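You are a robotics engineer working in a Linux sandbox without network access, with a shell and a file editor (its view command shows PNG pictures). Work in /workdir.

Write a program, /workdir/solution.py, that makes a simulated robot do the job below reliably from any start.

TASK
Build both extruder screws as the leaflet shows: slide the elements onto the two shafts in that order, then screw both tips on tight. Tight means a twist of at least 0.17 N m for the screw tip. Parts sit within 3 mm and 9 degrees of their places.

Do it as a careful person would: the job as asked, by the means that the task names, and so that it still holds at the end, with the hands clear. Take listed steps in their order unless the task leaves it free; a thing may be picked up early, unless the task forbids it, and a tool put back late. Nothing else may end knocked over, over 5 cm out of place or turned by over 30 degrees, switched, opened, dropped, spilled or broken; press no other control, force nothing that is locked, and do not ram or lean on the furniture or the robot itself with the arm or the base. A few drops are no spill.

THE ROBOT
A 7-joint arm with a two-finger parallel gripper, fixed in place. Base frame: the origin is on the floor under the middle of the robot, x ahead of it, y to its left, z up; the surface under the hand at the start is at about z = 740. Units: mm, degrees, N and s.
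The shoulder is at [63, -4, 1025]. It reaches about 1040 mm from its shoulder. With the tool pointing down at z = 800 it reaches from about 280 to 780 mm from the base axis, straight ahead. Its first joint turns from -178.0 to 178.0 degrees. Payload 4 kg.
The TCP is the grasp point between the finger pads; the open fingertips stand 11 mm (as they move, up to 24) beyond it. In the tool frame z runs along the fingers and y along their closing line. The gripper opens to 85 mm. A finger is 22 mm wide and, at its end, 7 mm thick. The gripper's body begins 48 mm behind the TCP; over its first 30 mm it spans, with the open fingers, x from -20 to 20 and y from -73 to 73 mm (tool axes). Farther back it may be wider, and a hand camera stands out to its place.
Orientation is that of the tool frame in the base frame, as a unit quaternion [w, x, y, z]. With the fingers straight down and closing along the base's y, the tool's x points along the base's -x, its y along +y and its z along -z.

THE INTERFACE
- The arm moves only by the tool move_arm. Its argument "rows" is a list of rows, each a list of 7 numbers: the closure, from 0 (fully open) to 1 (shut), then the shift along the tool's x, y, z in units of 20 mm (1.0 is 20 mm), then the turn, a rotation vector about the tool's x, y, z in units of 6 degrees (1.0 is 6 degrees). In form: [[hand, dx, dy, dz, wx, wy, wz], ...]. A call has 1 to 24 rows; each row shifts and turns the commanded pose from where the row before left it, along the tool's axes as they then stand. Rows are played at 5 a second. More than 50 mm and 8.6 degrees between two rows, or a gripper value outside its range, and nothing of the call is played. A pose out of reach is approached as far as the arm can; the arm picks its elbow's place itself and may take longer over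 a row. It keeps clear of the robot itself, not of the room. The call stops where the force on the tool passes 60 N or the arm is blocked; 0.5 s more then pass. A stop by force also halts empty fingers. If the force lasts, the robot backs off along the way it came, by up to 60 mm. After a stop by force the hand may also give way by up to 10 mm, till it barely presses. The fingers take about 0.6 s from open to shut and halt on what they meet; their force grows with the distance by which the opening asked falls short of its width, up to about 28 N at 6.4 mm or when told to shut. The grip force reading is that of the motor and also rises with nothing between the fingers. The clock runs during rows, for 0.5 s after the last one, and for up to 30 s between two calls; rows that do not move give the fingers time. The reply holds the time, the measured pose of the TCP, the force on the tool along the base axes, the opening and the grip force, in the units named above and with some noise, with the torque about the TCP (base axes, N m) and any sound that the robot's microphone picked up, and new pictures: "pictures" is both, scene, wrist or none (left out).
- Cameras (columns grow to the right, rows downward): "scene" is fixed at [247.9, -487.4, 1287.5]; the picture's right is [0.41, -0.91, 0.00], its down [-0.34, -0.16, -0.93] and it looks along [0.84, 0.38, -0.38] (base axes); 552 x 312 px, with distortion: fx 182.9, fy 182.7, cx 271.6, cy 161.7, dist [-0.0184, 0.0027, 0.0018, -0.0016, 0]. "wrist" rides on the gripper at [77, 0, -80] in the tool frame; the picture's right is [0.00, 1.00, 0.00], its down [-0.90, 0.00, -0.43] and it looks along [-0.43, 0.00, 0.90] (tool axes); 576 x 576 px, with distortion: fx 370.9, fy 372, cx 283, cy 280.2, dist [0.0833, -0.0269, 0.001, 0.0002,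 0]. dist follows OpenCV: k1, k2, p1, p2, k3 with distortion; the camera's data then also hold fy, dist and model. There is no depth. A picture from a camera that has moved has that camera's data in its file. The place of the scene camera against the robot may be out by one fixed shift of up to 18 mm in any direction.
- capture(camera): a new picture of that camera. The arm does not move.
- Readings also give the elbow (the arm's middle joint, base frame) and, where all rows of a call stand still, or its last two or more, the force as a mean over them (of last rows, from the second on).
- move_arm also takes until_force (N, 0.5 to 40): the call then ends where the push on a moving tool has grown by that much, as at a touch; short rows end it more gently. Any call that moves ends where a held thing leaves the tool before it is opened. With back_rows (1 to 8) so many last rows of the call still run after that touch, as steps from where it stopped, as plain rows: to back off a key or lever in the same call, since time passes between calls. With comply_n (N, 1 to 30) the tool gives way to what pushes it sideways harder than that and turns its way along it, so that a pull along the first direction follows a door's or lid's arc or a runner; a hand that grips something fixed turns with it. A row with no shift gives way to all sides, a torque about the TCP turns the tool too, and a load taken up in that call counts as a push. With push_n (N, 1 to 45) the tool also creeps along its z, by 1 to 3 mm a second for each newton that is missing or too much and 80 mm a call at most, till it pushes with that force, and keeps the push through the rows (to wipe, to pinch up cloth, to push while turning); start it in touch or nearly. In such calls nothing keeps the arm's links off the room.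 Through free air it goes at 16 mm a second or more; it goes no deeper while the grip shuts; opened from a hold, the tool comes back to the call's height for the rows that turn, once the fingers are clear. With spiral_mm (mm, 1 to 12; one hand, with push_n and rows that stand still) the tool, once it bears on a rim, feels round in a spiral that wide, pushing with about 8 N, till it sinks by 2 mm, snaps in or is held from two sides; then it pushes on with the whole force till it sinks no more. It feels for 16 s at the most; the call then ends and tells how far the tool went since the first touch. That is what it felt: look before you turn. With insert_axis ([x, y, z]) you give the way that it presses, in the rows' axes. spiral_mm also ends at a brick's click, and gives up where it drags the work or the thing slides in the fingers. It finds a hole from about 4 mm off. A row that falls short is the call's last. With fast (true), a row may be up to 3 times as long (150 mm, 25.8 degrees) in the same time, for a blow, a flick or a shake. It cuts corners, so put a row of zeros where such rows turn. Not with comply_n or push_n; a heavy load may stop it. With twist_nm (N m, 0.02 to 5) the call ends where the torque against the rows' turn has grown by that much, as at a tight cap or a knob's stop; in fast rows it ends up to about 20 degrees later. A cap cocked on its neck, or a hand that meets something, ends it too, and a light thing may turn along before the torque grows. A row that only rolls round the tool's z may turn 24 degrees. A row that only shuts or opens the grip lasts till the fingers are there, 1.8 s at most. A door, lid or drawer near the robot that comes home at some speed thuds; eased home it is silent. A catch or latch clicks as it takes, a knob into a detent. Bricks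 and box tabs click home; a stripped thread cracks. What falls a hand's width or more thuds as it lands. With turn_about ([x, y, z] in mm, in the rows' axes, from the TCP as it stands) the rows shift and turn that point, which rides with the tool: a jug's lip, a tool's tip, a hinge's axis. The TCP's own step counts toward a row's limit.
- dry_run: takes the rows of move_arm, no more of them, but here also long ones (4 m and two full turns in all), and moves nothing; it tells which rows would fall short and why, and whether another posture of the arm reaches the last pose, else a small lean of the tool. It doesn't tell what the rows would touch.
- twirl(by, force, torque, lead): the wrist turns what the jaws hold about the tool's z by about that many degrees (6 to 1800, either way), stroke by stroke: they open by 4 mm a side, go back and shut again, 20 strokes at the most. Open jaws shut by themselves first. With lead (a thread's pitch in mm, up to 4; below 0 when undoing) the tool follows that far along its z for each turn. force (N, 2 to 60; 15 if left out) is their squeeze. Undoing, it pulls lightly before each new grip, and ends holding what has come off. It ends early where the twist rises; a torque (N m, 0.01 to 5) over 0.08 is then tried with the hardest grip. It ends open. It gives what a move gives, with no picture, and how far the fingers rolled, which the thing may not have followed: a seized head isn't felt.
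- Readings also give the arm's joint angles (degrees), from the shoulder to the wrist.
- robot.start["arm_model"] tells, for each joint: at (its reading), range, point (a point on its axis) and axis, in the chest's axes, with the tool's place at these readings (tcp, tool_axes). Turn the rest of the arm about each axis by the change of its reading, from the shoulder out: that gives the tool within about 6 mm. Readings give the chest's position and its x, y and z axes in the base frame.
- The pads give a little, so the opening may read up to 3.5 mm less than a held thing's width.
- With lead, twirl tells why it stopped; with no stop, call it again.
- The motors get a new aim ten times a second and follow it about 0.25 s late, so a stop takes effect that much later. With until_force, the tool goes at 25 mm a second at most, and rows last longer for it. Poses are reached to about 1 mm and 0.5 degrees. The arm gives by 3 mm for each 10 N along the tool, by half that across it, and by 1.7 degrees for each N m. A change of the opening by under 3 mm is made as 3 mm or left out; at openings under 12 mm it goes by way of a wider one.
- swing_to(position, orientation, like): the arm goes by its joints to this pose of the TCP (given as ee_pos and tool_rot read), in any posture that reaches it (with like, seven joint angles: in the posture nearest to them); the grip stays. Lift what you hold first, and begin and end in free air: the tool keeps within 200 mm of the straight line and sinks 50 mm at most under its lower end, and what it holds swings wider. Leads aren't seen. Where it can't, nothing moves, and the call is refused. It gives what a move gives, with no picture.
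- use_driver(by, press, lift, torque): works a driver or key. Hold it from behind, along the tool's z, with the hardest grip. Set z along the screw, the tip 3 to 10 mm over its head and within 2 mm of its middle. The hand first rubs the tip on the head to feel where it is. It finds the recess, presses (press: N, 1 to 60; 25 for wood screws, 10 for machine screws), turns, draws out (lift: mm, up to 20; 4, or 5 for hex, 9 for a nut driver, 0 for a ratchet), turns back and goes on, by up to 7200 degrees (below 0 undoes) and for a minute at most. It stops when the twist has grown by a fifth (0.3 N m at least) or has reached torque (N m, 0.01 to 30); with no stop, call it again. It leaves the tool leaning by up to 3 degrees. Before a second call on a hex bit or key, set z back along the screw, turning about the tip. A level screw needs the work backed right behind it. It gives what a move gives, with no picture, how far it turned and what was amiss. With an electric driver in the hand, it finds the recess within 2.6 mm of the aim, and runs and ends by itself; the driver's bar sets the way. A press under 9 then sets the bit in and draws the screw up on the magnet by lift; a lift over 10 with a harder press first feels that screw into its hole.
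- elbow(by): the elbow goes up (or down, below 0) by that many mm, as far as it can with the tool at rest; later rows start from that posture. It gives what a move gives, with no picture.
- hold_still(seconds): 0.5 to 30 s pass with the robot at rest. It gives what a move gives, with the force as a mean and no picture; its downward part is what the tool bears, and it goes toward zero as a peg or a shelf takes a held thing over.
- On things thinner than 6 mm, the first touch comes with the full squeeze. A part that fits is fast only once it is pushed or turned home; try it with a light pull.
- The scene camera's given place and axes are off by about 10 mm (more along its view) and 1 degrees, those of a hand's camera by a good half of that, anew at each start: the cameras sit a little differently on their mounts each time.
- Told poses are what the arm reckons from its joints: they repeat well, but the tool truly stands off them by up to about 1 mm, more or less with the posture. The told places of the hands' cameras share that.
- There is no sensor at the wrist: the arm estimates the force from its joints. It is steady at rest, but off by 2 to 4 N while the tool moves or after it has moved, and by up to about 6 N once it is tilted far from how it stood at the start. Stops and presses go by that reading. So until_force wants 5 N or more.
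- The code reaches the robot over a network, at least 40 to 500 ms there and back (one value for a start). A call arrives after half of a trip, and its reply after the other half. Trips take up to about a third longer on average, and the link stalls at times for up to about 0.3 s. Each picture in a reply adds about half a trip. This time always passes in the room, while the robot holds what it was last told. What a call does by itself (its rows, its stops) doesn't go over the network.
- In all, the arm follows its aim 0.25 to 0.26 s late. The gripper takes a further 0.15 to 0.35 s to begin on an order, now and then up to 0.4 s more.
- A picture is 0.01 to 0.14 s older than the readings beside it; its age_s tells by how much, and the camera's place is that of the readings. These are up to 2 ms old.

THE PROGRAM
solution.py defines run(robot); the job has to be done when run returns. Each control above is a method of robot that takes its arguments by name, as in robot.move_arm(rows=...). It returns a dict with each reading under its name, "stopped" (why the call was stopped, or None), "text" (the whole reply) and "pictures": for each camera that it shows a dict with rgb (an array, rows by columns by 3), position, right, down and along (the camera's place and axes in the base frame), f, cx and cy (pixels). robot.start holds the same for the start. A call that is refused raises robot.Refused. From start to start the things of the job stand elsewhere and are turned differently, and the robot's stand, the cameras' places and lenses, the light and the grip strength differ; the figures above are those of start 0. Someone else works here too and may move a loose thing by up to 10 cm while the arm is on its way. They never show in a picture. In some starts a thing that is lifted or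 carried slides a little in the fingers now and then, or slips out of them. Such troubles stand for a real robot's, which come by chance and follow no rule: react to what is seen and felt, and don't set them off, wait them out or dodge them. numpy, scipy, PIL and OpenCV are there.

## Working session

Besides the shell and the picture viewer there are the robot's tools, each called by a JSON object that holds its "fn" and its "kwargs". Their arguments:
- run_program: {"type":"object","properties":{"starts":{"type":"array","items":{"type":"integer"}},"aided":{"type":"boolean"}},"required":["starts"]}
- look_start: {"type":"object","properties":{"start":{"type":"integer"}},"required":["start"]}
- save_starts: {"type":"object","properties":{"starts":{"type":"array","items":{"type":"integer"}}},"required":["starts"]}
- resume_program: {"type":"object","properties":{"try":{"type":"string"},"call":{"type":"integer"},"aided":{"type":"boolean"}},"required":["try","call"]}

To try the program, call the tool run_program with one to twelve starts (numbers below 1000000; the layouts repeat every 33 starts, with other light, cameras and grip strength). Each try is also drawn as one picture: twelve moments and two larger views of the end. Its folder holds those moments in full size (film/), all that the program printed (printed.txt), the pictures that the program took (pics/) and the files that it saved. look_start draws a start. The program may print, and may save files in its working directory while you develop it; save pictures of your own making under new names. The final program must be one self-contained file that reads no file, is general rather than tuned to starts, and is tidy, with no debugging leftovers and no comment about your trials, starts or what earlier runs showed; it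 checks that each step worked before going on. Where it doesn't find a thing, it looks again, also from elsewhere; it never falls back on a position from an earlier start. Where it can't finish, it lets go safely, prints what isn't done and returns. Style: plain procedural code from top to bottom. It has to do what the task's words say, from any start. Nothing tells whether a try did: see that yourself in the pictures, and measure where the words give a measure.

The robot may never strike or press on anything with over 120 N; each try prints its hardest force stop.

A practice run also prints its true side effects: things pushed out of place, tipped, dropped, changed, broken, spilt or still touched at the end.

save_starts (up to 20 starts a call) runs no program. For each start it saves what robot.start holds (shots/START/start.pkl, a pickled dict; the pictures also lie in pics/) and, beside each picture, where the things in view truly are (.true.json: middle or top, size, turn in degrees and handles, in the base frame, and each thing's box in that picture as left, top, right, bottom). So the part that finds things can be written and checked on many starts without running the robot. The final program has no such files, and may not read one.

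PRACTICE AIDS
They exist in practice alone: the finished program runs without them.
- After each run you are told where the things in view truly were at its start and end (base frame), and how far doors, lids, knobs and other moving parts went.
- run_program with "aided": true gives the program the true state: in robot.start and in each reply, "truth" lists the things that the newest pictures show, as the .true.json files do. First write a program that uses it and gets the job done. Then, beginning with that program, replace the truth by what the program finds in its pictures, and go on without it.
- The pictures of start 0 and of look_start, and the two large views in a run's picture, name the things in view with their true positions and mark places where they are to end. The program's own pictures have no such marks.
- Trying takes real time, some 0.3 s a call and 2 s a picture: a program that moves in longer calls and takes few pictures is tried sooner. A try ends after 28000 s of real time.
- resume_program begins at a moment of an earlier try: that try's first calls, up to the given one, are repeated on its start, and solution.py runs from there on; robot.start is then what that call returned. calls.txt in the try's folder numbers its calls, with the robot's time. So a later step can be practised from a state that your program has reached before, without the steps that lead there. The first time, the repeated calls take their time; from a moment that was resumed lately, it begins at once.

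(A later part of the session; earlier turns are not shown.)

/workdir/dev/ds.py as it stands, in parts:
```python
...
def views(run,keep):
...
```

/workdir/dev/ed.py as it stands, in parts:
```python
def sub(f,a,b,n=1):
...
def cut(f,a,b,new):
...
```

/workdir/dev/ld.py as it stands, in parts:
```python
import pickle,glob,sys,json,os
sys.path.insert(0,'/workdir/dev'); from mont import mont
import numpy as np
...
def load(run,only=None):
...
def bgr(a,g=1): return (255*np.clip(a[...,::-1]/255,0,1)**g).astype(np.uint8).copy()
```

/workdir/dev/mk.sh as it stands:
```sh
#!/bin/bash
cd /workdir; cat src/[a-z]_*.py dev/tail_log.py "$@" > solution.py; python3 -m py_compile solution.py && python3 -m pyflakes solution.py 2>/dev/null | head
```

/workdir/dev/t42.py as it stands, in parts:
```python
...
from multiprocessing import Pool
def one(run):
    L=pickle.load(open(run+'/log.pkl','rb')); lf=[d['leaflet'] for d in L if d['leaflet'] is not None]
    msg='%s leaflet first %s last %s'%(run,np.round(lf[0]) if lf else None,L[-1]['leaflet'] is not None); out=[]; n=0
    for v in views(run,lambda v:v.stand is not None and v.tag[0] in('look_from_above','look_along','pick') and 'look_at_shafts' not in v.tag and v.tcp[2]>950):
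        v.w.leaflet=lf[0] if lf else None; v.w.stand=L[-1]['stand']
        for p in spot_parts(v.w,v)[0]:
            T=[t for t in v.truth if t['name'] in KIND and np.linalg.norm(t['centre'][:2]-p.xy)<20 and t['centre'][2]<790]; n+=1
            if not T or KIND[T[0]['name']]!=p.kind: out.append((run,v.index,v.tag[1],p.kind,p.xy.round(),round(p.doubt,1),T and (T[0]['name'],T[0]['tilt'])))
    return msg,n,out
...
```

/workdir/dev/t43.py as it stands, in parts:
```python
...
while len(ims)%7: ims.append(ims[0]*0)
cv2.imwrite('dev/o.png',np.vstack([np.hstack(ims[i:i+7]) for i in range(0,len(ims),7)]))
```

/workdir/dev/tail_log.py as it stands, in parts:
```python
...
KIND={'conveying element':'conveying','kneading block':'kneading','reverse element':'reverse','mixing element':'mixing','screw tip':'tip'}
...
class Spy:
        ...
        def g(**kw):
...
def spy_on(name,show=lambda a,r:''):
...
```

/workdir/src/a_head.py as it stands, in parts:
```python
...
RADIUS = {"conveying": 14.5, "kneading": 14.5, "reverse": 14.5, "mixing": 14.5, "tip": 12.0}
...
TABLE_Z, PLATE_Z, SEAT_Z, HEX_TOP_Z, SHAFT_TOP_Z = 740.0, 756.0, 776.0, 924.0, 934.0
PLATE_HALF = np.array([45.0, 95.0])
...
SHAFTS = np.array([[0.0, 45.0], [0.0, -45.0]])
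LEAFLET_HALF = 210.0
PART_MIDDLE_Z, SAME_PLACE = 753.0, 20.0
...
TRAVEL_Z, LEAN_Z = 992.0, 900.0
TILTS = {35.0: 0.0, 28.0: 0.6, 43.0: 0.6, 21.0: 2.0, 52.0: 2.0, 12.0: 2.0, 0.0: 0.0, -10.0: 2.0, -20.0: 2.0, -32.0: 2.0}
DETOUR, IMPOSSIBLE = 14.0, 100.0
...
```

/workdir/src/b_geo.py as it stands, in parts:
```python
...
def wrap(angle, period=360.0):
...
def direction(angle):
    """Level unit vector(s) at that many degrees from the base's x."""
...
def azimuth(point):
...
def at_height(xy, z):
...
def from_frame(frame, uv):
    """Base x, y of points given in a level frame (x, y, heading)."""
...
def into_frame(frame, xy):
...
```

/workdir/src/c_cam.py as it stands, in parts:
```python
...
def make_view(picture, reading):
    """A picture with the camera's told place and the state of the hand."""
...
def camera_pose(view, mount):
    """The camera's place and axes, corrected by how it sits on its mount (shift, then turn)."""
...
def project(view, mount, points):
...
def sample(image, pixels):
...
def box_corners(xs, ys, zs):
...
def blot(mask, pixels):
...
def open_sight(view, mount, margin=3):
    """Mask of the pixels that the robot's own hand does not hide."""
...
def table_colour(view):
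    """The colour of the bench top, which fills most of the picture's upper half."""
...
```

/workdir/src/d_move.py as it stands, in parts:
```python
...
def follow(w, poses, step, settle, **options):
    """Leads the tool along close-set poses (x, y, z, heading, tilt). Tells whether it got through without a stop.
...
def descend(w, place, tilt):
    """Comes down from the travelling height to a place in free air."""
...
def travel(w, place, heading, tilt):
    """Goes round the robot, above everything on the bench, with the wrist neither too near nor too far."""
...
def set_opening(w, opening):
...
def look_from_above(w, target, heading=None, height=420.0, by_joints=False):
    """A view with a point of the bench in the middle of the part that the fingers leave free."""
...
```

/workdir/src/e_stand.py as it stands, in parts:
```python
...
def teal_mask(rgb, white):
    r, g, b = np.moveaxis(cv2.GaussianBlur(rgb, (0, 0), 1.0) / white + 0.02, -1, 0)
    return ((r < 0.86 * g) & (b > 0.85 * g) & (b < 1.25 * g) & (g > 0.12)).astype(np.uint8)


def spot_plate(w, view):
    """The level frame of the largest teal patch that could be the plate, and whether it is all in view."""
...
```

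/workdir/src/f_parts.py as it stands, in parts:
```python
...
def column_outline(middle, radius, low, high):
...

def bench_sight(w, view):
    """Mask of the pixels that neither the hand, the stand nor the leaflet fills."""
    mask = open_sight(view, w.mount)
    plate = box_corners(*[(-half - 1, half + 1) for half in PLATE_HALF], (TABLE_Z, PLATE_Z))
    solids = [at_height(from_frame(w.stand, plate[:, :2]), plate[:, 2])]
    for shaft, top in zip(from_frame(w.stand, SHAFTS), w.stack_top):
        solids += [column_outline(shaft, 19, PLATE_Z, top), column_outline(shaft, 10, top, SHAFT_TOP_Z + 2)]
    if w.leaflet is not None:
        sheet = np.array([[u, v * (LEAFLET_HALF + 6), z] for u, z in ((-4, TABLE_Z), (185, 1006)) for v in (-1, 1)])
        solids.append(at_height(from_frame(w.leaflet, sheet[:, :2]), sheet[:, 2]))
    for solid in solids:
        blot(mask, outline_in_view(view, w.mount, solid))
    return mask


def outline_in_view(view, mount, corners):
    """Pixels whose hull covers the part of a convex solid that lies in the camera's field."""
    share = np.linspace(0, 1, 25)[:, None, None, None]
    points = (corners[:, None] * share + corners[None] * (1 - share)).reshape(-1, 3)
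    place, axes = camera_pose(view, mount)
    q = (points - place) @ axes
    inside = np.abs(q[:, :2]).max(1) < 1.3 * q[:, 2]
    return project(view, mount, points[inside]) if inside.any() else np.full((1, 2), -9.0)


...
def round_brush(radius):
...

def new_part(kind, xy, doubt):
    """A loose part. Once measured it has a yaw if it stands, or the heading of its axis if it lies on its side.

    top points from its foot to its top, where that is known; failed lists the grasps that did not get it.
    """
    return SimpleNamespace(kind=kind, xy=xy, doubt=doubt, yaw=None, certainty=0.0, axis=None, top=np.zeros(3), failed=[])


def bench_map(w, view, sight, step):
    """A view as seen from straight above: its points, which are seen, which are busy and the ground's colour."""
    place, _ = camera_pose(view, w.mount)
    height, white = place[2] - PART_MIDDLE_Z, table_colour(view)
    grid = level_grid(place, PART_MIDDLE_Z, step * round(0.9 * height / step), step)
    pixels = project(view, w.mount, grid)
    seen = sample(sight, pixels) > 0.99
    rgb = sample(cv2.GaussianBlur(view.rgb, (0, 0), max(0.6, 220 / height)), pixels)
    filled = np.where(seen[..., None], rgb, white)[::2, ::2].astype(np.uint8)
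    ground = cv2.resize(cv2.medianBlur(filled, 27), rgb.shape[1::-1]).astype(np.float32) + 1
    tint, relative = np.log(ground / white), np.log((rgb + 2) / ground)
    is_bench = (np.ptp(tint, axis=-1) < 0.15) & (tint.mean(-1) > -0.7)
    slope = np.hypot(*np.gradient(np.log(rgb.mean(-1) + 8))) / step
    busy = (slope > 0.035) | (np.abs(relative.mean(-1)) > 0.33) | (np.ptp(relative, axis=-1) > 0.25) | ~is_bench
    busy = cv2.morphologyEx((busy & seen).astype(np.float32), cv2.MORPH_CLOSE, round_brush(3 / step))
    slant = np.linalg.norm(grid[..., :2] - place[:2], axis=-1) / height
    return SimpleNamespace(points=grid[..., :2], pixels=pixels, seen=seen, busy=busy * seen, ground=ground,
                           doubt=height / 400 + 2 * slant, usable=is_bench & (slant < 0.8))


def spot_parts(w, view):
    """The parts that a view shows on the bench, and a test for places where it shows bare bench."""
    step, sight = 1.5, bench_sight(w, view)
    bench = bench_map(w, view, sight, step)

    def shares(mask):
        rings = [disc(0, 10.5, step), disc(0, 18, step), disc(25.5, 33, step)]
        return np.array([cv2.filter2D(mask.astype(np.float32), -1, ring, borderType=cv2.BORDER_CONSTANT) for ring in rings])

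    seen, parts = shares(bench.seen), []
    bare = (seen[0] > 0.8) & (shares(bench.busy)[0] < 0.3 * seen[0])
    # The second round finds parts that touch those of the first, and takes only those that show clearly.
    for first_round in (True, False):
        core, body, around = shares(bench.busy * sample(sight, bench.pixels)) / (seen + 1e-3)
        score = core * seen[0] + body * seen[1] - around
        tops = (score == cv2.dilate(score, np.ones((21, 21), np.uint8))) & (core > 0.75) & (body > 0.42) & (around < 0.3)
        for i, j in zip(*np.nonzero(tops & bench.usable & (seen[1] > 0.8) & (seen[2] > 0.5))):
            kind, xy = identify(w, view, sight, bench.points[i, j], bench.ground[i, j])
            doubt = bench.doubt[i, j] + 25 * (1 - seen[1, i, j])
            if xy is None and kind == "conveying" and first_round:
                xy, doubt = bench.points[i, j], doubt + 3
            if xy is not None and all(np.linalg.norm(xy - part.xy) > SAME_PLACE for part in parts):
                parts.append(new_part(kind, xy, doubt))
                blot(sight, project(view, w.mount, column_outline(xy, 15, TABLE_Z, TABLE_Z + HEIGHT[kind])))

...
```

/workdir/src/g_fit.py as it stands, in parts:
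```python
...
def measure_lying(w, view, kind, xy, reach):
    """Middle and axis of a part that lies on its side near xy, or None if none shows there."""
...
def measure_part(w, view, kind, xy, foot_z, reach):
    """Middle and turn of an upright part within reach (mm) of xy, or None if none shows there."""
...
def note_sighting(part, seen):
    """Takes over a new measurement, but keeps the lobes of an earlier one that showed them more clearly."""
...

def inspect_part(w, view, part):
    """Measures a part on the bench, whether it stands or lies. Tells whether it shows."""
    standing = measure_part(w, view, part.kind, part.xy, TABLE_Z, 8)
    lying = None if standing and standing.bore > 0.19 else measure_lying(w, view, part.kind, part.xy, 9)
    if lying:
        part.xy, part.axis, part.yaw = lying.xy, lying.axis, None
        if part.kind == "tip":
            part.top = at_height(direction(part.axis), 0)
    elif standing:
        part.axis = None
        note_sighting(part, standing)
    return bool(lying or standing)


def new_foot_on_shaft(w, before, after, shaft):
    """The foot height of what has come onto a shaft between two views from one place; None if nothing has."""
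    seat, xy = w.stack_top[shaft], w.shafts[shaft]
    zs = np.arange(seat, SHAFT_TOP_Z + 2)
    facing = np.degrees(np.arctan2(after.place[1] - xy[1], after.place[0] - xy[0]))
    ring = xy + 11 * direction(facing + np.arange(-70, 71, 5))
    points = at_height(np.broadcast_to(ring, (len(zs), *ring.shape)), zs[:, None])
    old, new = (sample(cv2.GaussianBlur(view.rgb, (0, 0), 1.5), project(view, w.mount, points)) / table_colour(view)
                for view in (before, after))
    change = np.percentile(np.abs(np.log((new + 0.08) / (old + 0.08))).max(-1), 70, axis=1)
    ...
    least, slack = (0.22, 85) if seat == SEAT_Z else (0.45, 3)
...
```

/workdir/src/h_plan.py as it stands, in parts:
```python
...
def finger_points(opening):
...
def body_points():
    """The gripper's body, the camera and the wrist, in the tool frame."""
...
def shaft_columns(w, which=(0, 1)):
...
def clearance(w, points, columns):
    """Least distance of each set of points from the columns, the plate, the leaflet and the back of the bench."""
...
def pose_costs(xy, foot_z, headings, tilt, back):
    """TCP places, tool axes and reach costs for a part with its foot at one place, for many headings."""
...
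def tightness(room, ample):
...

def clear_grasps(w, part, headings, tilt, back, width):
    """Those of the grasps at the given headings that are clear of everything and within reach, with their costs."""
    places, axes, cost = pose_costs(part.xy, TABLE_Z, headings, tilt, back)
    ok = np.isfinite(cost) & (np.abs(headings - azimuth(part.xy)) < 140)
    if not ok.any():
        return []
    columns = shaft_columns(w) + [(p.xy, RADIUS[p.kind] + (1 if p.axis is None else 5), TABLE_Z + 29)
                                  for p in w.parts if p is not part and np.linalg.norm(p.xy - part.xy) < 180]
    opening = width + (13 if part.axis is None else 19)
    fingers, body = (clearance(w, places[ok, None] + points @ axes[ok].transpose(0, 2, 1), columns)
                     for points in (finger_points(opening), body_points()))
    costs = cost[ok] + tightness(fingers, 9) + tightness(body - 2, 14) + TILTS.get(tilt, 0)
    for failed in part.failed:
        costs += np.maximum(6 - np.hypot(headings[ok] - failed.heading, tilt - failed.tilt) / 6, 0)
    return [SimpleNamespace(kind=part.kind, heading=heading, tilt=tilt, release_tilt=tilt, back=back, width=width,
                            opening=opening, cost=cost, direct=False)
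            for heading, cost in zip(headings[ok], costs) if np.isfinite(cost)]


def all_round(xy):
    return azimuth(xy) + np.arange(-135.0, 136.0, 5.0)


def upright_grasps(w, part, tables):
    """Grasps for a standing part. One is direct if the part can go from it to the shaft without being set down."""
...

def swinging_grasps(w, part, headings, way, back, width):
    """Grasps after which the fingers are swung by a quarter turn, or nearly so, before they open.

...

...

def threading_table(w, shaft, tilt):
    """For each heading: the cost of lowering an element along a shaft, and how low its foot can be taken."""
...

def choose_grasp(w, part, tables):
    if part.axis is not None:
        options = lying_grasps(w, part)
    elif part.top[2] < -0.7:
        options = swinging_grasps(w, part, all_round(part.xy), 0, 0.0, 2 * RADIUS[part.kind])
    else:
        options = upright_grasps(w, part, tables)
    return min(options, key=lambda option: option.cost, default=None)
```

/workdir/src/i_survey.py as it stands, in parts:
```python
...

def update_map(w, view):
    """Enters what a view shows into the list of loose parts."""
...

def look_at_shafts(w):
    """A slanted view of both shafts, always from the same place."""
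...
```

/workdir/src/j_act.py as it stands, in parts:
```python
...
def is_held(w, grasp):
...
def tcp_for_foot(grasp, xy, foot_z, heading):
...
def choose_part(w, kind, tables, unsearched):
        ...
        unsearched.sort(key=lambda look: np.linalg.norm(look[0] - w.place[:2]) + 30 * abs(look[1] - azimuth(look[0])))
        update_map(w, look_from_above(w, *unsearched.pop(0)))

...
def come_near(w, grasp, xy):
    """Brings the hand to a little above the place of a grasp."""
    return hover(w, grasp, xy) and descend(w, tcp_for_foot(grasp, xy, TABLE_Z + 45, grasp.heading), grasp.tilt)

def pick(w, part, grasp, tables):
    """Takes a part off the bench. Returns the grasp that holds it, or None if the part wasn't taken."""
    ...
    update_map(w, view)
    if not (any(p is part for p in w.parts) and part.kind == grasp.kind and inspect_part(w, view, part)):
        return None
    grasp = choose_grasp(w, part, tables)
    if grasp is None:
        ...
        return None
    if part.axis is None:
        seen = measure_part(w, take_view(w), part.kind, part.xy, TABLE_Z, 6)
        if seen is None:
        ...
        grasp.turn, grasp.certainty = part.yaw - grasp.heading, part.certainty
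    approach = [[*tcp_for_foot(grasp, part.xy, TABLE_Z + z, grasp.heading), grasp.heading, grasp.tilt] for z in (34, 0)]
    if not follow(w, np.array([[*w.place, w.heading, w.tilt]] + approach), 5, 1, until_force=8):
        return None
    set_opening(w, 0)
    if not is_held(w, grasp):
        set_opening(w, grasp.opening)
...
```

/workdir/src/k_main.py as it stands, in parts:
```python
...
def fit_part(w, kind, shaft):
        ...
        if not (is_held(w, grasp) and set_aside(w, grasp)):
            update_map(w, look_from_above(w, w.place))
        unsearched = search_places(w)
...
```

```bash
cd /workdir && cat > dev/e1.py <<'EOF'
import sys; sys.path.insert(0,'/workdir/dev')
from ed import *
# part state
cut('f_parts.py','def new_part(','def bench_map(','''def new_part(kind, xy, doubt):
    """A loose part. Once inspected it stands (with a yaw), lies on its side (with its axis's heading) or is askew.

    top points from its foot to its top, where that is known; failed lists the grasps that did not get it.
    """
    return SimpleNamespace(kind=kind, xy=xy, doubt=doubt, yaw=None, certainty=0.0, axis=None, askew=False,
                           top=np.zeros(3), failed=[])


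def ground_z(w, xy):
    return PLATE_Z if np.all(np.abs(into_frame(w.stand, xy)) < PLATE_HALF) else TABLE_Z


''')
cut('f_parts.py','def bench_sight(','def outline_in_view(','''def plate_sight(w, view):
    """Mask of the pixels that neither the hand nor the shafts fill."""
    mask = open_sight(view, w.mount)
    for shaft, top in zip(from_frame(w.stand, SHAFTS), w.stack_top):
        for column in (column_outline(shaft, 19, PLATE_Z, top), column_outline(shaft, 10, top, SHAFT_TOP_Z + 2)):
            blot(mask, outline_in_view(view, w.mount, column))
    return mask


def bench_sight(w, view):
    """Mask of the pixels that neither the hand, the stand nor the leaflet fills."""
    mask = plate_sight(w, view)
    solids = [(w.stand, box_corners(*[(-half - 1, half + 1) for half in PLATE_HALF], (TABLE_Z, PLATE_Z)))]
    if w.leaflet is not None:
        sheet = [[u, side * (LEAFLET_HALF + 6), z] for u, z in ((-4, TABLE_Z), (185, 1006)) for side in (-1, 1)]
        solids.append((w.leaflet, np.array(sheet)))
    for frame, corners in solids:
        blot(mask, outline_in_view(view, w.mount, at_height(from_frame(frame, corners), corners[:, 2])))
    return mask


''')
sub('f_parts.py','''def spot_parts(w, view):
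    """The parts that a view shows on the bench, and a test for places where it shows bare bench."""''','''def spot_on_plate(w, view):
    """Places where something lies on the plate: broad patches of it that are not teal."""
    uv = np.stack(np.meshgrid(*[np.arange(2 - half, half - 1) for half in PLATE_HALF], indexing="ij"), -1)
    points = from_frame(w.stand, uv)
    pixels = project(view, w.mount, at_height(points, PLATE_Z))
    odd = (1 - teal_mask(sample(view.rgb, pixels), table_colour(view))) * (sample(plate_sight(w, view), pixels) > 0.99)
    count, labels = cv2.connectedComponents(cv2.morphologyEx(odd, cv2.MORPH_OPEN, round_brush(7), borderValue=0))
    place, _ = camera_pose(view, w.mount)
    middles = [points[labels == i].mean(0) for i in range(1, count) if 250 < np.sum(labels == i) < 1600]
    return [xy + (place[:2] - xy) * 12 / (place[2] - PLATE_Z) for xy in middles]


def spot_parts(w, view, least_seen):
    """The parts of which a view shows at least that share, and a test for places where it shows bare bench."""''')
sub('f_parts.py','(seen[1] > 0.8) & (seen[2] > 0.5)','(seen[1] > least_seen) & (seen[2] > 0.4)')
sub('i_survey.py','def update_map(w, view):','def update_map(w, view, least_seen=0.8):')
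sub('i_survey.py','spot_parts(w, view)','spot_parts(w, view, least_seen)')
sub('i_survey.py','def look_at_shafts(','''def search(w, kind, place, heading):
    """Looks keenly for a part that is missed: also for half-hidden ones, and on the plate."""
    view = look_from_above(w, place, heading)
    update_map(w, view, least_seen=0.55)
    for xy in spot_on_plate(w, view):
        if all(np.linalg.norm(xy - part.xy) > SAME_PLACE for part in w.parts):
            w.parts.append(new_part(kind, xy, 8.0))
            w.parts[-1].askew = True


def look_at_shafts(''')
cut('g_fit.py','def inspect_part(','def new_foot_on_shaft(','''def inspect_part(w, view, part):
    """Measures a loose part. It counts as askew if it neither stands nor lies on the bench, or has often eluded the hand."""
    standing = measure_part(w, view, part.kind, part.xy, TABLE_Z, 8)
    lying = None if standing and standing.bore > 0.19 else measure_lying(w, view, part.kind, part.xy, 9)
    part.askew = not (lying or standing) or len(part.failed) > 2 or ground_z(w, part.xy) > TABLE_Z
    if lying:
        part.xy, part.axis, part.yaw = lying.xy, lying.axis, None
        if part.kind == "tip":
            part.top = at_height(direction(part.axis), 0)
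    elif standing:
        part.axis = None
        note_sighting(part, standing)


def stands(part):
    return part.axis is None and not part.askew


''')
cut('h_plan.py','def clear_grasps(','def all_round(','''def clear_grasps(w, part, headings, tilt, back, width):
    """Those of the grasps at the given headings that are clear of everything and within reach, with their costs."""
    foot_z = ground_z(w, part.xy)
    places, axes, cost = pose_costs(part.xy, foot_z, headings, tilt, back)
    ok = np.isfinite(cost) & (np.abs(headings - azimuth(part.xy)) < 140)
    if not ok.any():
        return []
    columns = shaft_columns(w) + [(p.xy, RADIUS[p.kind] + (1 if stands(p) else 5), ground_z(w, p.xy) + 29)
                                  for p in w.parts if p is not part and np.linalg.norm(p.xy - part.xy) < 180]
    opening = width + (13 if stands(part) else 19)
    fingers, body = (clearance(w, places[ok, None] + points @ axes[ok].transpose(0, 2, 1), columns)
                     for points in (finger_points(opening), body_points()))
    costs = cost[ok] + tightness(fingers, 9) + tightness(body - 2, 14) + TILTS.get(tilt, 0)
    for failed in part.failed:
        costs += np.maximum(6 - np.hypot(headings[ok] - failed.heading, tilt - failed.tilt) / 6, 0)
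    return [SimpleNamespace(kind=part.kind, foot_z=foot_z, heading=heading, tilt=tilt, release_tilt=tilt, back=back,
                            width=width, opening=opening, cost=cost, direct=False)
            for heading, cost in zip(headings[ok], costs) if np.isfinite(cost)]


''')
cut('h_plan.py','def swinging_grasps(','def threading_table(','''def swinging_grasps(w, part, headings, way, back):
    """Grasps after which the fingers are swung by a quarter turn, or nearly so, before they open.

    way is 1 to raise the end toward the heading, -1 to raise the other and 0 where either will do.
    """
    options = []
    for tilt in TILTS:
        release_tilt = np.clip(tilt + 90 * (way or np.sign(11 - tilt)), -40, 62)
        if abs(release_tilt - tilt) > 60:
            for option in clear_grasps(w, part, headings, tilt, back, 2 * RADIUS[part.kind]):
                option.release_tilt = release_tilt
                option.cost += (90 - abs(release_tilt - tilt)) / 5
                options.append(option)
    return options


def righting_grasps(w, part):
    """Grasps that stand a lying part up."""
    options = []
    for end in (0, 180):
        heading = azimuth(part.xy) + wrap(part.axis + end - azimuth(part.xy))
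        way = np.round(direction(heading) @ part.top[:2])
        for option in swinging_grasps(w, part, heading + np.arange(-20, 21, 5), way, 6.0 * way * (part.kind == "tip")):
            option.cost += ((option.heading - heading) / 8) ** 2
            options.append(option)
    return options


def shifting_grasps(w, part):
    """Grasps that hold a part in whatever way, only to take it to a better place."""
    options = [option for tilt in TILTS for back in np.array([0.0, 4.0, 8.0]) * (1 if tilt >= 0 else -1)
               for option in clear_grasps(w, part, all_round(part.xy), tilt, back, 2 * RADIUS[part.kind])]
    for option in options:
        skew = 0.0 if part.axis is None else wrap(option.heading - part.axis, 90)
        option.cost += DETOUR + (skew / 12) ** 2 + (option.back / 3) ** 2
    return options


''')
cut('h_plan.py','def choose_grasp(',None,'''def choose_grasp(w, part, tables):
    if part.askew:
        options = shifting_grasps(w, part)
    elif part.axis is not None:
        options = righting_grasps(w, part) + shifting_grasps(w, part)
    elif part.top[2] < -0.7:
        options = swinging_grasps(w, part, all_round(part.xy), 0, 0.0) + shifting_grasps(w, part)
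    else:
        options = upright_grasps(w, part, tables) or shifting_grasps(w, part)
    return min(options, key=lambda option: option.cost, default=None)


''')
sub('j_act.py','        update_map(w, look_from_above(w, *unsearched.pop(0)))','        search(w, kind, *unsearched.pop(0))')
sub('j_act.py','tcp_for_foot(grasp, xy, TABLE_Z + 45, grasp.heading)','tcp_for_foot(grasp, xy, grasp.foot_z + 45, grasp.heading)')
sub('j_act.py','''    if not (any(p is part for p in w.parts) and part.kind == grasp.kind and inspect_part(w, view, part)):
        return None
''','''    if part.kind != grasp.kind or all(p is not part for p in w.parts):
        return None
    inspect_part(w, view, part)
''')
sub('j_act.py','''    if part.axis is None:
        seen = measure_part''','''    if stands(part):
        seen = measure_part''')
sub('j_act.py','''    approach = [[*tcp_for_foot(grasp, part.xy, TABLE_Z + z, grasp.heading), grasp.heading, grasp.tilt] for z in (34, 0)]
    if not follow(w, np.array([[*w.place, w.heading, w.tilt]] + approach), 5, 1, until_force=8):
        return None
    set_opening(w, 0)
''','''    goal = [*tcp_for_foot(grasp, part.xy, grasp.foot_z, grasp.heading), grasp.heading, grasp.tilt]
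    approach = np.array([[*w.place, w.heading, w.tilt], np.add(goal, [0, 0, 34, 0, 0]), goal])
    if not follow(w, approach, 5, 1, until_force=8):
        return None
    set_opening(w, 0)
    if not stands(part):
        grasp.width = max(w.reading["width"], 11.0)
''')
sub('k_main.py','            update_map(w, look_from_above(w, w.place))','            search(w, kind, w.place, None)')
EOF
python3 dev/e1.py; sed -i 's/spot_parts(v.w,v)/spot_parts(v.w,v,LS)/; s/^def one(run):/LS=float(os.environ.get("LS",.8))\ndef one(run):/' dev/t42.py
cat > dev/t47.py <<'EOF'
from ds import *
from multiprocessing import Pool
def one(run):
    L=pickle.load(open(run+'/log.pkl','rb')); out=[]; n=0
    for v in views(run,lambda v:v.stand is not None and v.tag[0] in('look_from_above',) ):
        v.w.stand=L[-1]['stand']; n+=1
        T=[(t['name'][:4],t['centre'],t['tilt']) for t in v.truth if ground_z(v.w,t['centre'][:2])>750 and t['centre'][2]<780]
        S=spot_on_plate(v.w,v)
        if S or T: out.append((v.index,v.tag[1],np.round(S),T))
    return run,n,out
for r,n,out in Pool(2).map(one,sum([sorted(glob.glob(a)) for a in sys.argv[1:]],[])):
    print(r,n,len(out))
    for o in out[:6]: print('    ',*o)
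EOF
python3 dev/t47.py 'runs/026_*' 'runs/034_*' 'runs/033_*'
```

```text
runs/026_start0 6 0
runs/026_start1 6 0
runs/026_start2 7 2
     3 survey [[563.  30.]] []
     4 survey [[ 564.  -82.]
 [ 581. -129.]] []
runs/026_start25 6 0
runs/026_start28 11 0
runs/026_start3 6 0
runs/026_start4 8 0
runs/026_start5 6 0
runs/026_start6 6 0
runs/026_start7 6 0
runs/026_start8 6 0
runs/026_start9 6 0
runs/034_start10 7 0
runs/034_start15 6 0
runs/034_start16 8 0
runs/034_start19 7 0
runs/034_start2 7 1
     3 survey [[565.  27.]] []
runs/034_start20 6 1
     3 survey [[510.  32.]] []
runs/034_start23 10 0
runs/034_start24 40 0
runs/034_start26 8 2
     3 survey [[509.  44.]] []
     4 survey [[529. -75.]] []
runs/034_start28 7 0
runs/034_start32 7 0
runs/034_start4 7 0
runs/033_start11 14 1
     31 survey [[600. -85.]] []
runs/033_start12 15 0
runs/033_start13 15 0
runs/033_start19 45 0
runs/033_start21 14 0
runs/033_start22 14 0
```

```bash
cd /workdir && python3 - <<'EOF'
import sys; sys.path.insert(0,'/workdir/dev')
from ds import *
ims=[]
for run,idx in (('runs/026_start2',(3,4)),('runs/034_start20',(3,)),('runs/034_start26',(3,4)),('runs/033_start11',(31,)),('runs/026_start0',(3,))):
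  L=pickle.load(open(run+'/log.pkl','rb'))
  for v in views(run,lambda v:v.index in idx):
    w=v.w; w.stand=L[-1]['stand']
    uv = np.stack(np.meshgrid(*[np.arange(-20 - half, half +20) for half in PLATE_HALF], indexing="ij"), -1)
    rgb=sample(v.rgb,project(v,w.mount,at_height(from_frame(w.stand,uv),PLATE_Z)))
    white=table_colour(v); rel=rgb/white+0.02
    print(run,v.index,'r/g',np.percentile((rel[...,0]/rel[...,1])[25:-25,25:-25],[5,25,50,75]).round(2),'b/g',np.percentile((rel[...,2]/rel[...,1])[25:-25,25:-25],[5,25,50,75]).round(2),'g',np.percentile(rel[25:-25,25:-25,1],[5,50,75]).round(2))
    ims.append(np.vstack([bgr(rgb,.7),np.repeat(teal_mask(rgb,white)[...,None]*255,3,-1)]))
ims.append(ims[0]*0)
cv2.imwrite('dev/o.png',np.vstack([np.hstack(ims[:4]),np.hstack(ims[4:8])]))
EOF
```

```text
runs/026_start2 3 r/g [0.78 0.82 0.87 1.01] b/g [0.92 0.99 1.04 1.05] g [0.2  0.62 0.71]
runs/026_start2 4 r/g [0.78 0.82 0.85 0.88] b/g [0.98 1.03 1.04 1.05] g [0.36 0.63 0.71]
runs/034_start20 3 r/g [0.78 0.83 0.87 1.01] b/g [0.94 0.98 1.05 1.06] g [0.22 0.65 0.76]
runs/034_start26 3 r/g [0.79 0.84 0.95 1.02] b/g [0.92 0.96 1.   1.04] g [0.21 0.51 0.68]
runs/034_start26 4 r/g [0.79 0.82 0.84 0.88] b/g [0.97 1.02 1.04 1.05] g [0.35 0.64 0.69]
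runs/033_start11 31 r/g [0.6  0.64 0.86 0.99] b/g [0.93 0.97 1.   1.03] g [0.19 0.45 0.5 ]
runs/026_start0 3 r/g [0.71 0.76 0.85 1.02] b/g [0.93 0.96 1.01 1.04] g [0.2  0.51 0.6 ]
```

View /workdir/dev/o.png

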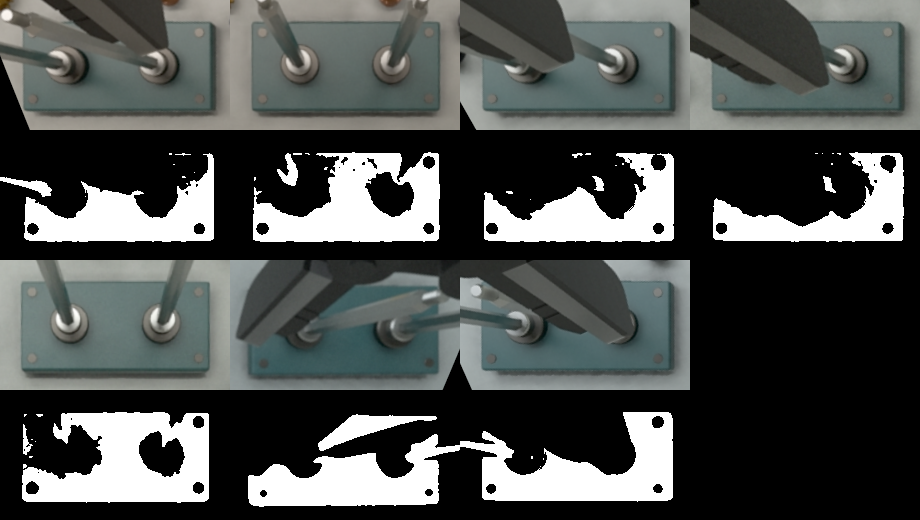

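```bash
cd /workdir && sed -i 's/(r < 0.86 \* g)/(r < 0.92 * g)/' src/e_stand.py && python3 dev/t47.py 'runs/026_*' 'runs/034_*' 'runs/033_*' | grep -v ' 0$'; cat > dev/t48.py <<'EOF'
from ds import *
from multiprocessing import Pool
def one(run):
    L=pickle.load(open(run+'/log.pkl','rb')); out=[]
    if not L: return run,out
    for v in views(run,lambda v:v.index<7 and v.tag[0] in('look_from_above',) ):
        v.w.mount=np.zeros(6); g,whole=spot_plate(v.w,v)
        out.append('-' if g is None else '%s%.0f/%.0f'%('W' if whole else 'p',np.linalg.norm(g[:2]-L[-1]['stand'][:2]),g[2]-L[-1]['stand'][2]))
    return run,out
for r,out in Pool(2).map(one,sum([sorted(glob.glob(a)) for a in sys.argv[1:]],[])): print(r[5:],*out)
EOF
python3 dev/t48.py 'runs/026_*' 'runs/034_*' 'runs/033_*' 'runs/032_*'; ls shots | wc -l
```

```text
runs/033_start11 14 1
     31 survey [[600. -85.]] []
026_start0 W4/0 p19/0 p26/0 p16/0 W6/0 p15/0 p27/0
026_start1 W5/-0 p19/-0 p24/-0 W13/-0 W4/-0 W3/-0 p42/-0
026_start2 W2/0 p12/0 p36/0 W10/0 W3/0 W7/0 p17/0
026_start25 W4/-0 p25/-0 p21/-0 p21/1 W4/-0 p14/-0 p27/-0
026_start28 W15/-0 p9/-0 p44/-0 W8/-0 W12/-0 W13/-0 p30/-0
026_start3 W8/-0 p16/-0 W18/-0 p10/-0 W7/-0 W11/-0 p31/-0
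026_start4 W5/0 W4/0 W19/0 p47/0 W11/0 W14/0 p47/0
026_start5 W5/0 W4/0 W5/0 p34/0 W5/0 W3/0 p43/0
026_start6 W8/0 p21/0 p37/0 W8/0 W8/0 W14/0 p21/-1
026_start7 W13/-0 p26/-0 p31/-0 W10/-0 W13/-0 W18/1 p25/-0
026_start8 W3/1 p14/-0 p25/-0 p17/-0 W5/-0 p13/-0 p31/-0
026_start9 W6/0 p11/0 p34/0 W7/0 W6/0 W2/0 p30/0
034_start10 W8/0 W5/0 W6/0 p25/0 W6/0 p14/0 p37/0
034_start15 W10/-0 p20/-1 p27/-2 W10/-0 W9/-0 W11/-0 p44/-0
034_start16 W5/-0 p15/-0 p30/1 W10/-0 W6/-0 W5/-0 p39/-0
034_start19 W4/0 p19/0 W13/0 p12/0 W6/0 p16/0 p13/0
034_start2 W2/-0 p13/-0 p36/1 p11/-0 W3/-0 W2/-0 p17/-0
034_start20 W10/1 p20/0 p10/0 W17/0 W12/0 p14/0 W16/1
034_start23 W8/0 p18/0 p26/0 W4/0 W9/0 W12/0 p31/0
034_start24 W7/-0 p23/-0 W13/-0 p6/-0 W4/-0 W11/-0 p14/-0
034_start26 W6/-0 p14/-0 W10/-0 W6/-0 W7/-0 p13/-0 p19/-0
034_start28 W15/-0 p9/-0 p43/-0 W10/-0 W12/-0 W13/-0 p30/1
034_start32 W3/-0 p18/2 p25/-0 W8/-0 W3/-0 W4/1 p36/-0
034_start4 W5/0 W4/0 W18/0 p48/-1 W11/0 W15/0 p48/0
033_start11 W7/-0 p13/-0 p28/-0 p12/-0 W8/-0 W7/-0 p27/-0
033_start12 W8/-0 p17/-0 W17/-0 p11/-0 W9/-0 W6/-0 p12/1
033_start13 W4/0 p15/0 p18/0 W8/0 W4/0 W3/0 p40/0
033_start19 W4/0 p19/0 W12/0 p12/1 W5/0 W6/0 p15/0
033_start21 W8/1 W10/1 W13/-0 p14/-0 W5/1 p17/-0 p46/-0
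033_start22 W3/-0 p16/-0 p23/1 p13/-0 W2/-0 W7/-0 p40/-0
032_start11 W6/-0 p14/1 p29/-0 p13/-0 W7/-0 W7/-0 p29/-0
032_start12 W8/-0 p18/1 W17/-0 p10/1 W9/-0 W5/-0 p11/-0
032_start13 W4/0 p14/0 p21/-1 p7/0 W4/0 W4/0 p40/0
032_start14 W6/-0 p16/-0 p28/-0 W9/-0 W5/-0 W2/-0 p35/-0
032_start16 W4/-0 p17/-0 p29/-0 W9/-0 W6/-0 W6/-0 p36/-0
032_start18 W5/1 p11/-0 p37/-0 W6/-0 W6/-0 W7/-0 p28/-0
33
```

```bash
cd /workdir && python3 - <<'EOF'
import sys; sys.path.insert(0,'/workdir/dev')
from ds import *
o=[]
for s in range(33):
    d=pickle.load(open(f'shots/{s}/start.pkl','rb')); v=make_view(d['pictures']['wrist'],d); g,wh=spot_plate(SimpleNamespace(mount=np.zeros(6)),v)
    o.append('%d:%s'%(s,None if g is None else g.round().astype(int).tolist()))
print(*o)
EOF
cat > dev/e_drop.py <<'EOF'

_survey=survey
def survey(w,first_view):
    _survey(w,first_view); rng=np.random.default_rng(int(abs(first_view.rgb.mean())*100))
    kinds=list(rng.permutation(['conveying','kneading','tip','reverse','mixing']))
    tables={tilt: threading_table(w, 0, tilt) for tilt in TILTS if 20 < tilt <= 35}
    for kind,where in zip(kinds,['leaflet','plate','side','part','leaflet']):
        c=[(p,choose_grasp(w,p,tables)) for p in w.parts if p.kind==kind]
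        part,g=min([x for x in c if x[1]],key=lambda x:x[1].cost)
        g=pick(w,part,g,tables)
        if not g or not is_held(w,g): continue
        z=TRAVEL_Z
        if where=='leaflet': xy=from_frame(w.leaflet,[rng.uniform(-12,4),rng.uniform(-190,190)])
        elif where=='plate': xy=from_frame(w.stand,[rng.choice([-1,1])*rng.uniform(22,34),rng.choice([-1,0,0,1])*rng.uniform(75,82)+rng.uniform(-8,8)])
        elif where=='side': xy=from_frame(w.stand,[rng.choice([-1,1])*rng.uniform(46,60),rng.uniform(-90,90)])
        else: xy=w.parts[rng.integers(len(w.parts))].xy+direction(rng.uniform(0,360))*rng.uniform(15,28)
        h=azimuth(xy)+rng.uniform(-40,40)
        if where!='leaflet': g.tilt=35.; 
        else: g.tilt=43.; z=900
        travel(w,at_height(tcp_for_foot(g,xy,0,h),TRAVEL_Z),h,35.)
        if z<TRAVEL_Z: descend(w,at_height(tcp_for_foot(g,xy,0,h),860),43.)
        set_opening(w,45); w.robot.hold_still(seconds=1.5)
        v=look_from_above(w,xy); update_map(w,v)
        TR.write('   # DROPPED %s %s %s %s\n'%(kind,where,xy.round(),[(t['centre'],t['tilt']) for t in v.truth if KIND.get(t['name'])==kind and np.linalg.norm(t['centre'][:2]-xy)<110]))
    TR.write('   # HARNESS END\n')
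EOF
cat >> dev/tail_log.py <<'EOF'
spy_on('spot_on_plate',lambda a,r:np.round(r).tolist())
spy_on('inspect_part',lambda a,r:'askew%d axis%s TRUE %s'%(a[2].askew,a[2].axis,[(KIND[t['name']],t['centre'],t['tilt']) for t in a[1].truth or [] if t['name'] in KIND and np.linalg.norm(t['centre'][:2]-a[2].xy)<25 and t['centre'][2]<790]))
EOF
dev/mk.sh dev/e_drop.py
```

```text
0:[585, 0, 0] 1:[639, 5, 0] 2:[589, -53, 0] 3:[587, 47, 0] 4:[579, 149, 0] 5:[591, 143, 0] 6:[651, -52, 0] 7:[661, -45, 0] 8:[590, -2, 1] 9:[642, -45, 0] 10:[548, 100, 0] 11:[589, -1, 0] 12:[542, -10, 0] 13:[634, 46, 0] 14:[638, 10, 0] 15:[697, 9, 0] 16:[634, 5, 0] 17:[533, 46, 0] 18:[629, -52, 0] 19:[534, 2, 0] 20:[545, 14, 0] 21:[593, 250, 0] 22:[643, 53, 0] 23:[448, -387, -45] 24:[536, -15, 1] 25:[601, -2, 0] 26:[531, 5, 0] 27:[544, -52, 0] 28:[637, -60, 0] 29:[639, -49, 0] 30:[585, 54, 0] 31:[581, 48, 0] 32:[642, 51, 0]
```

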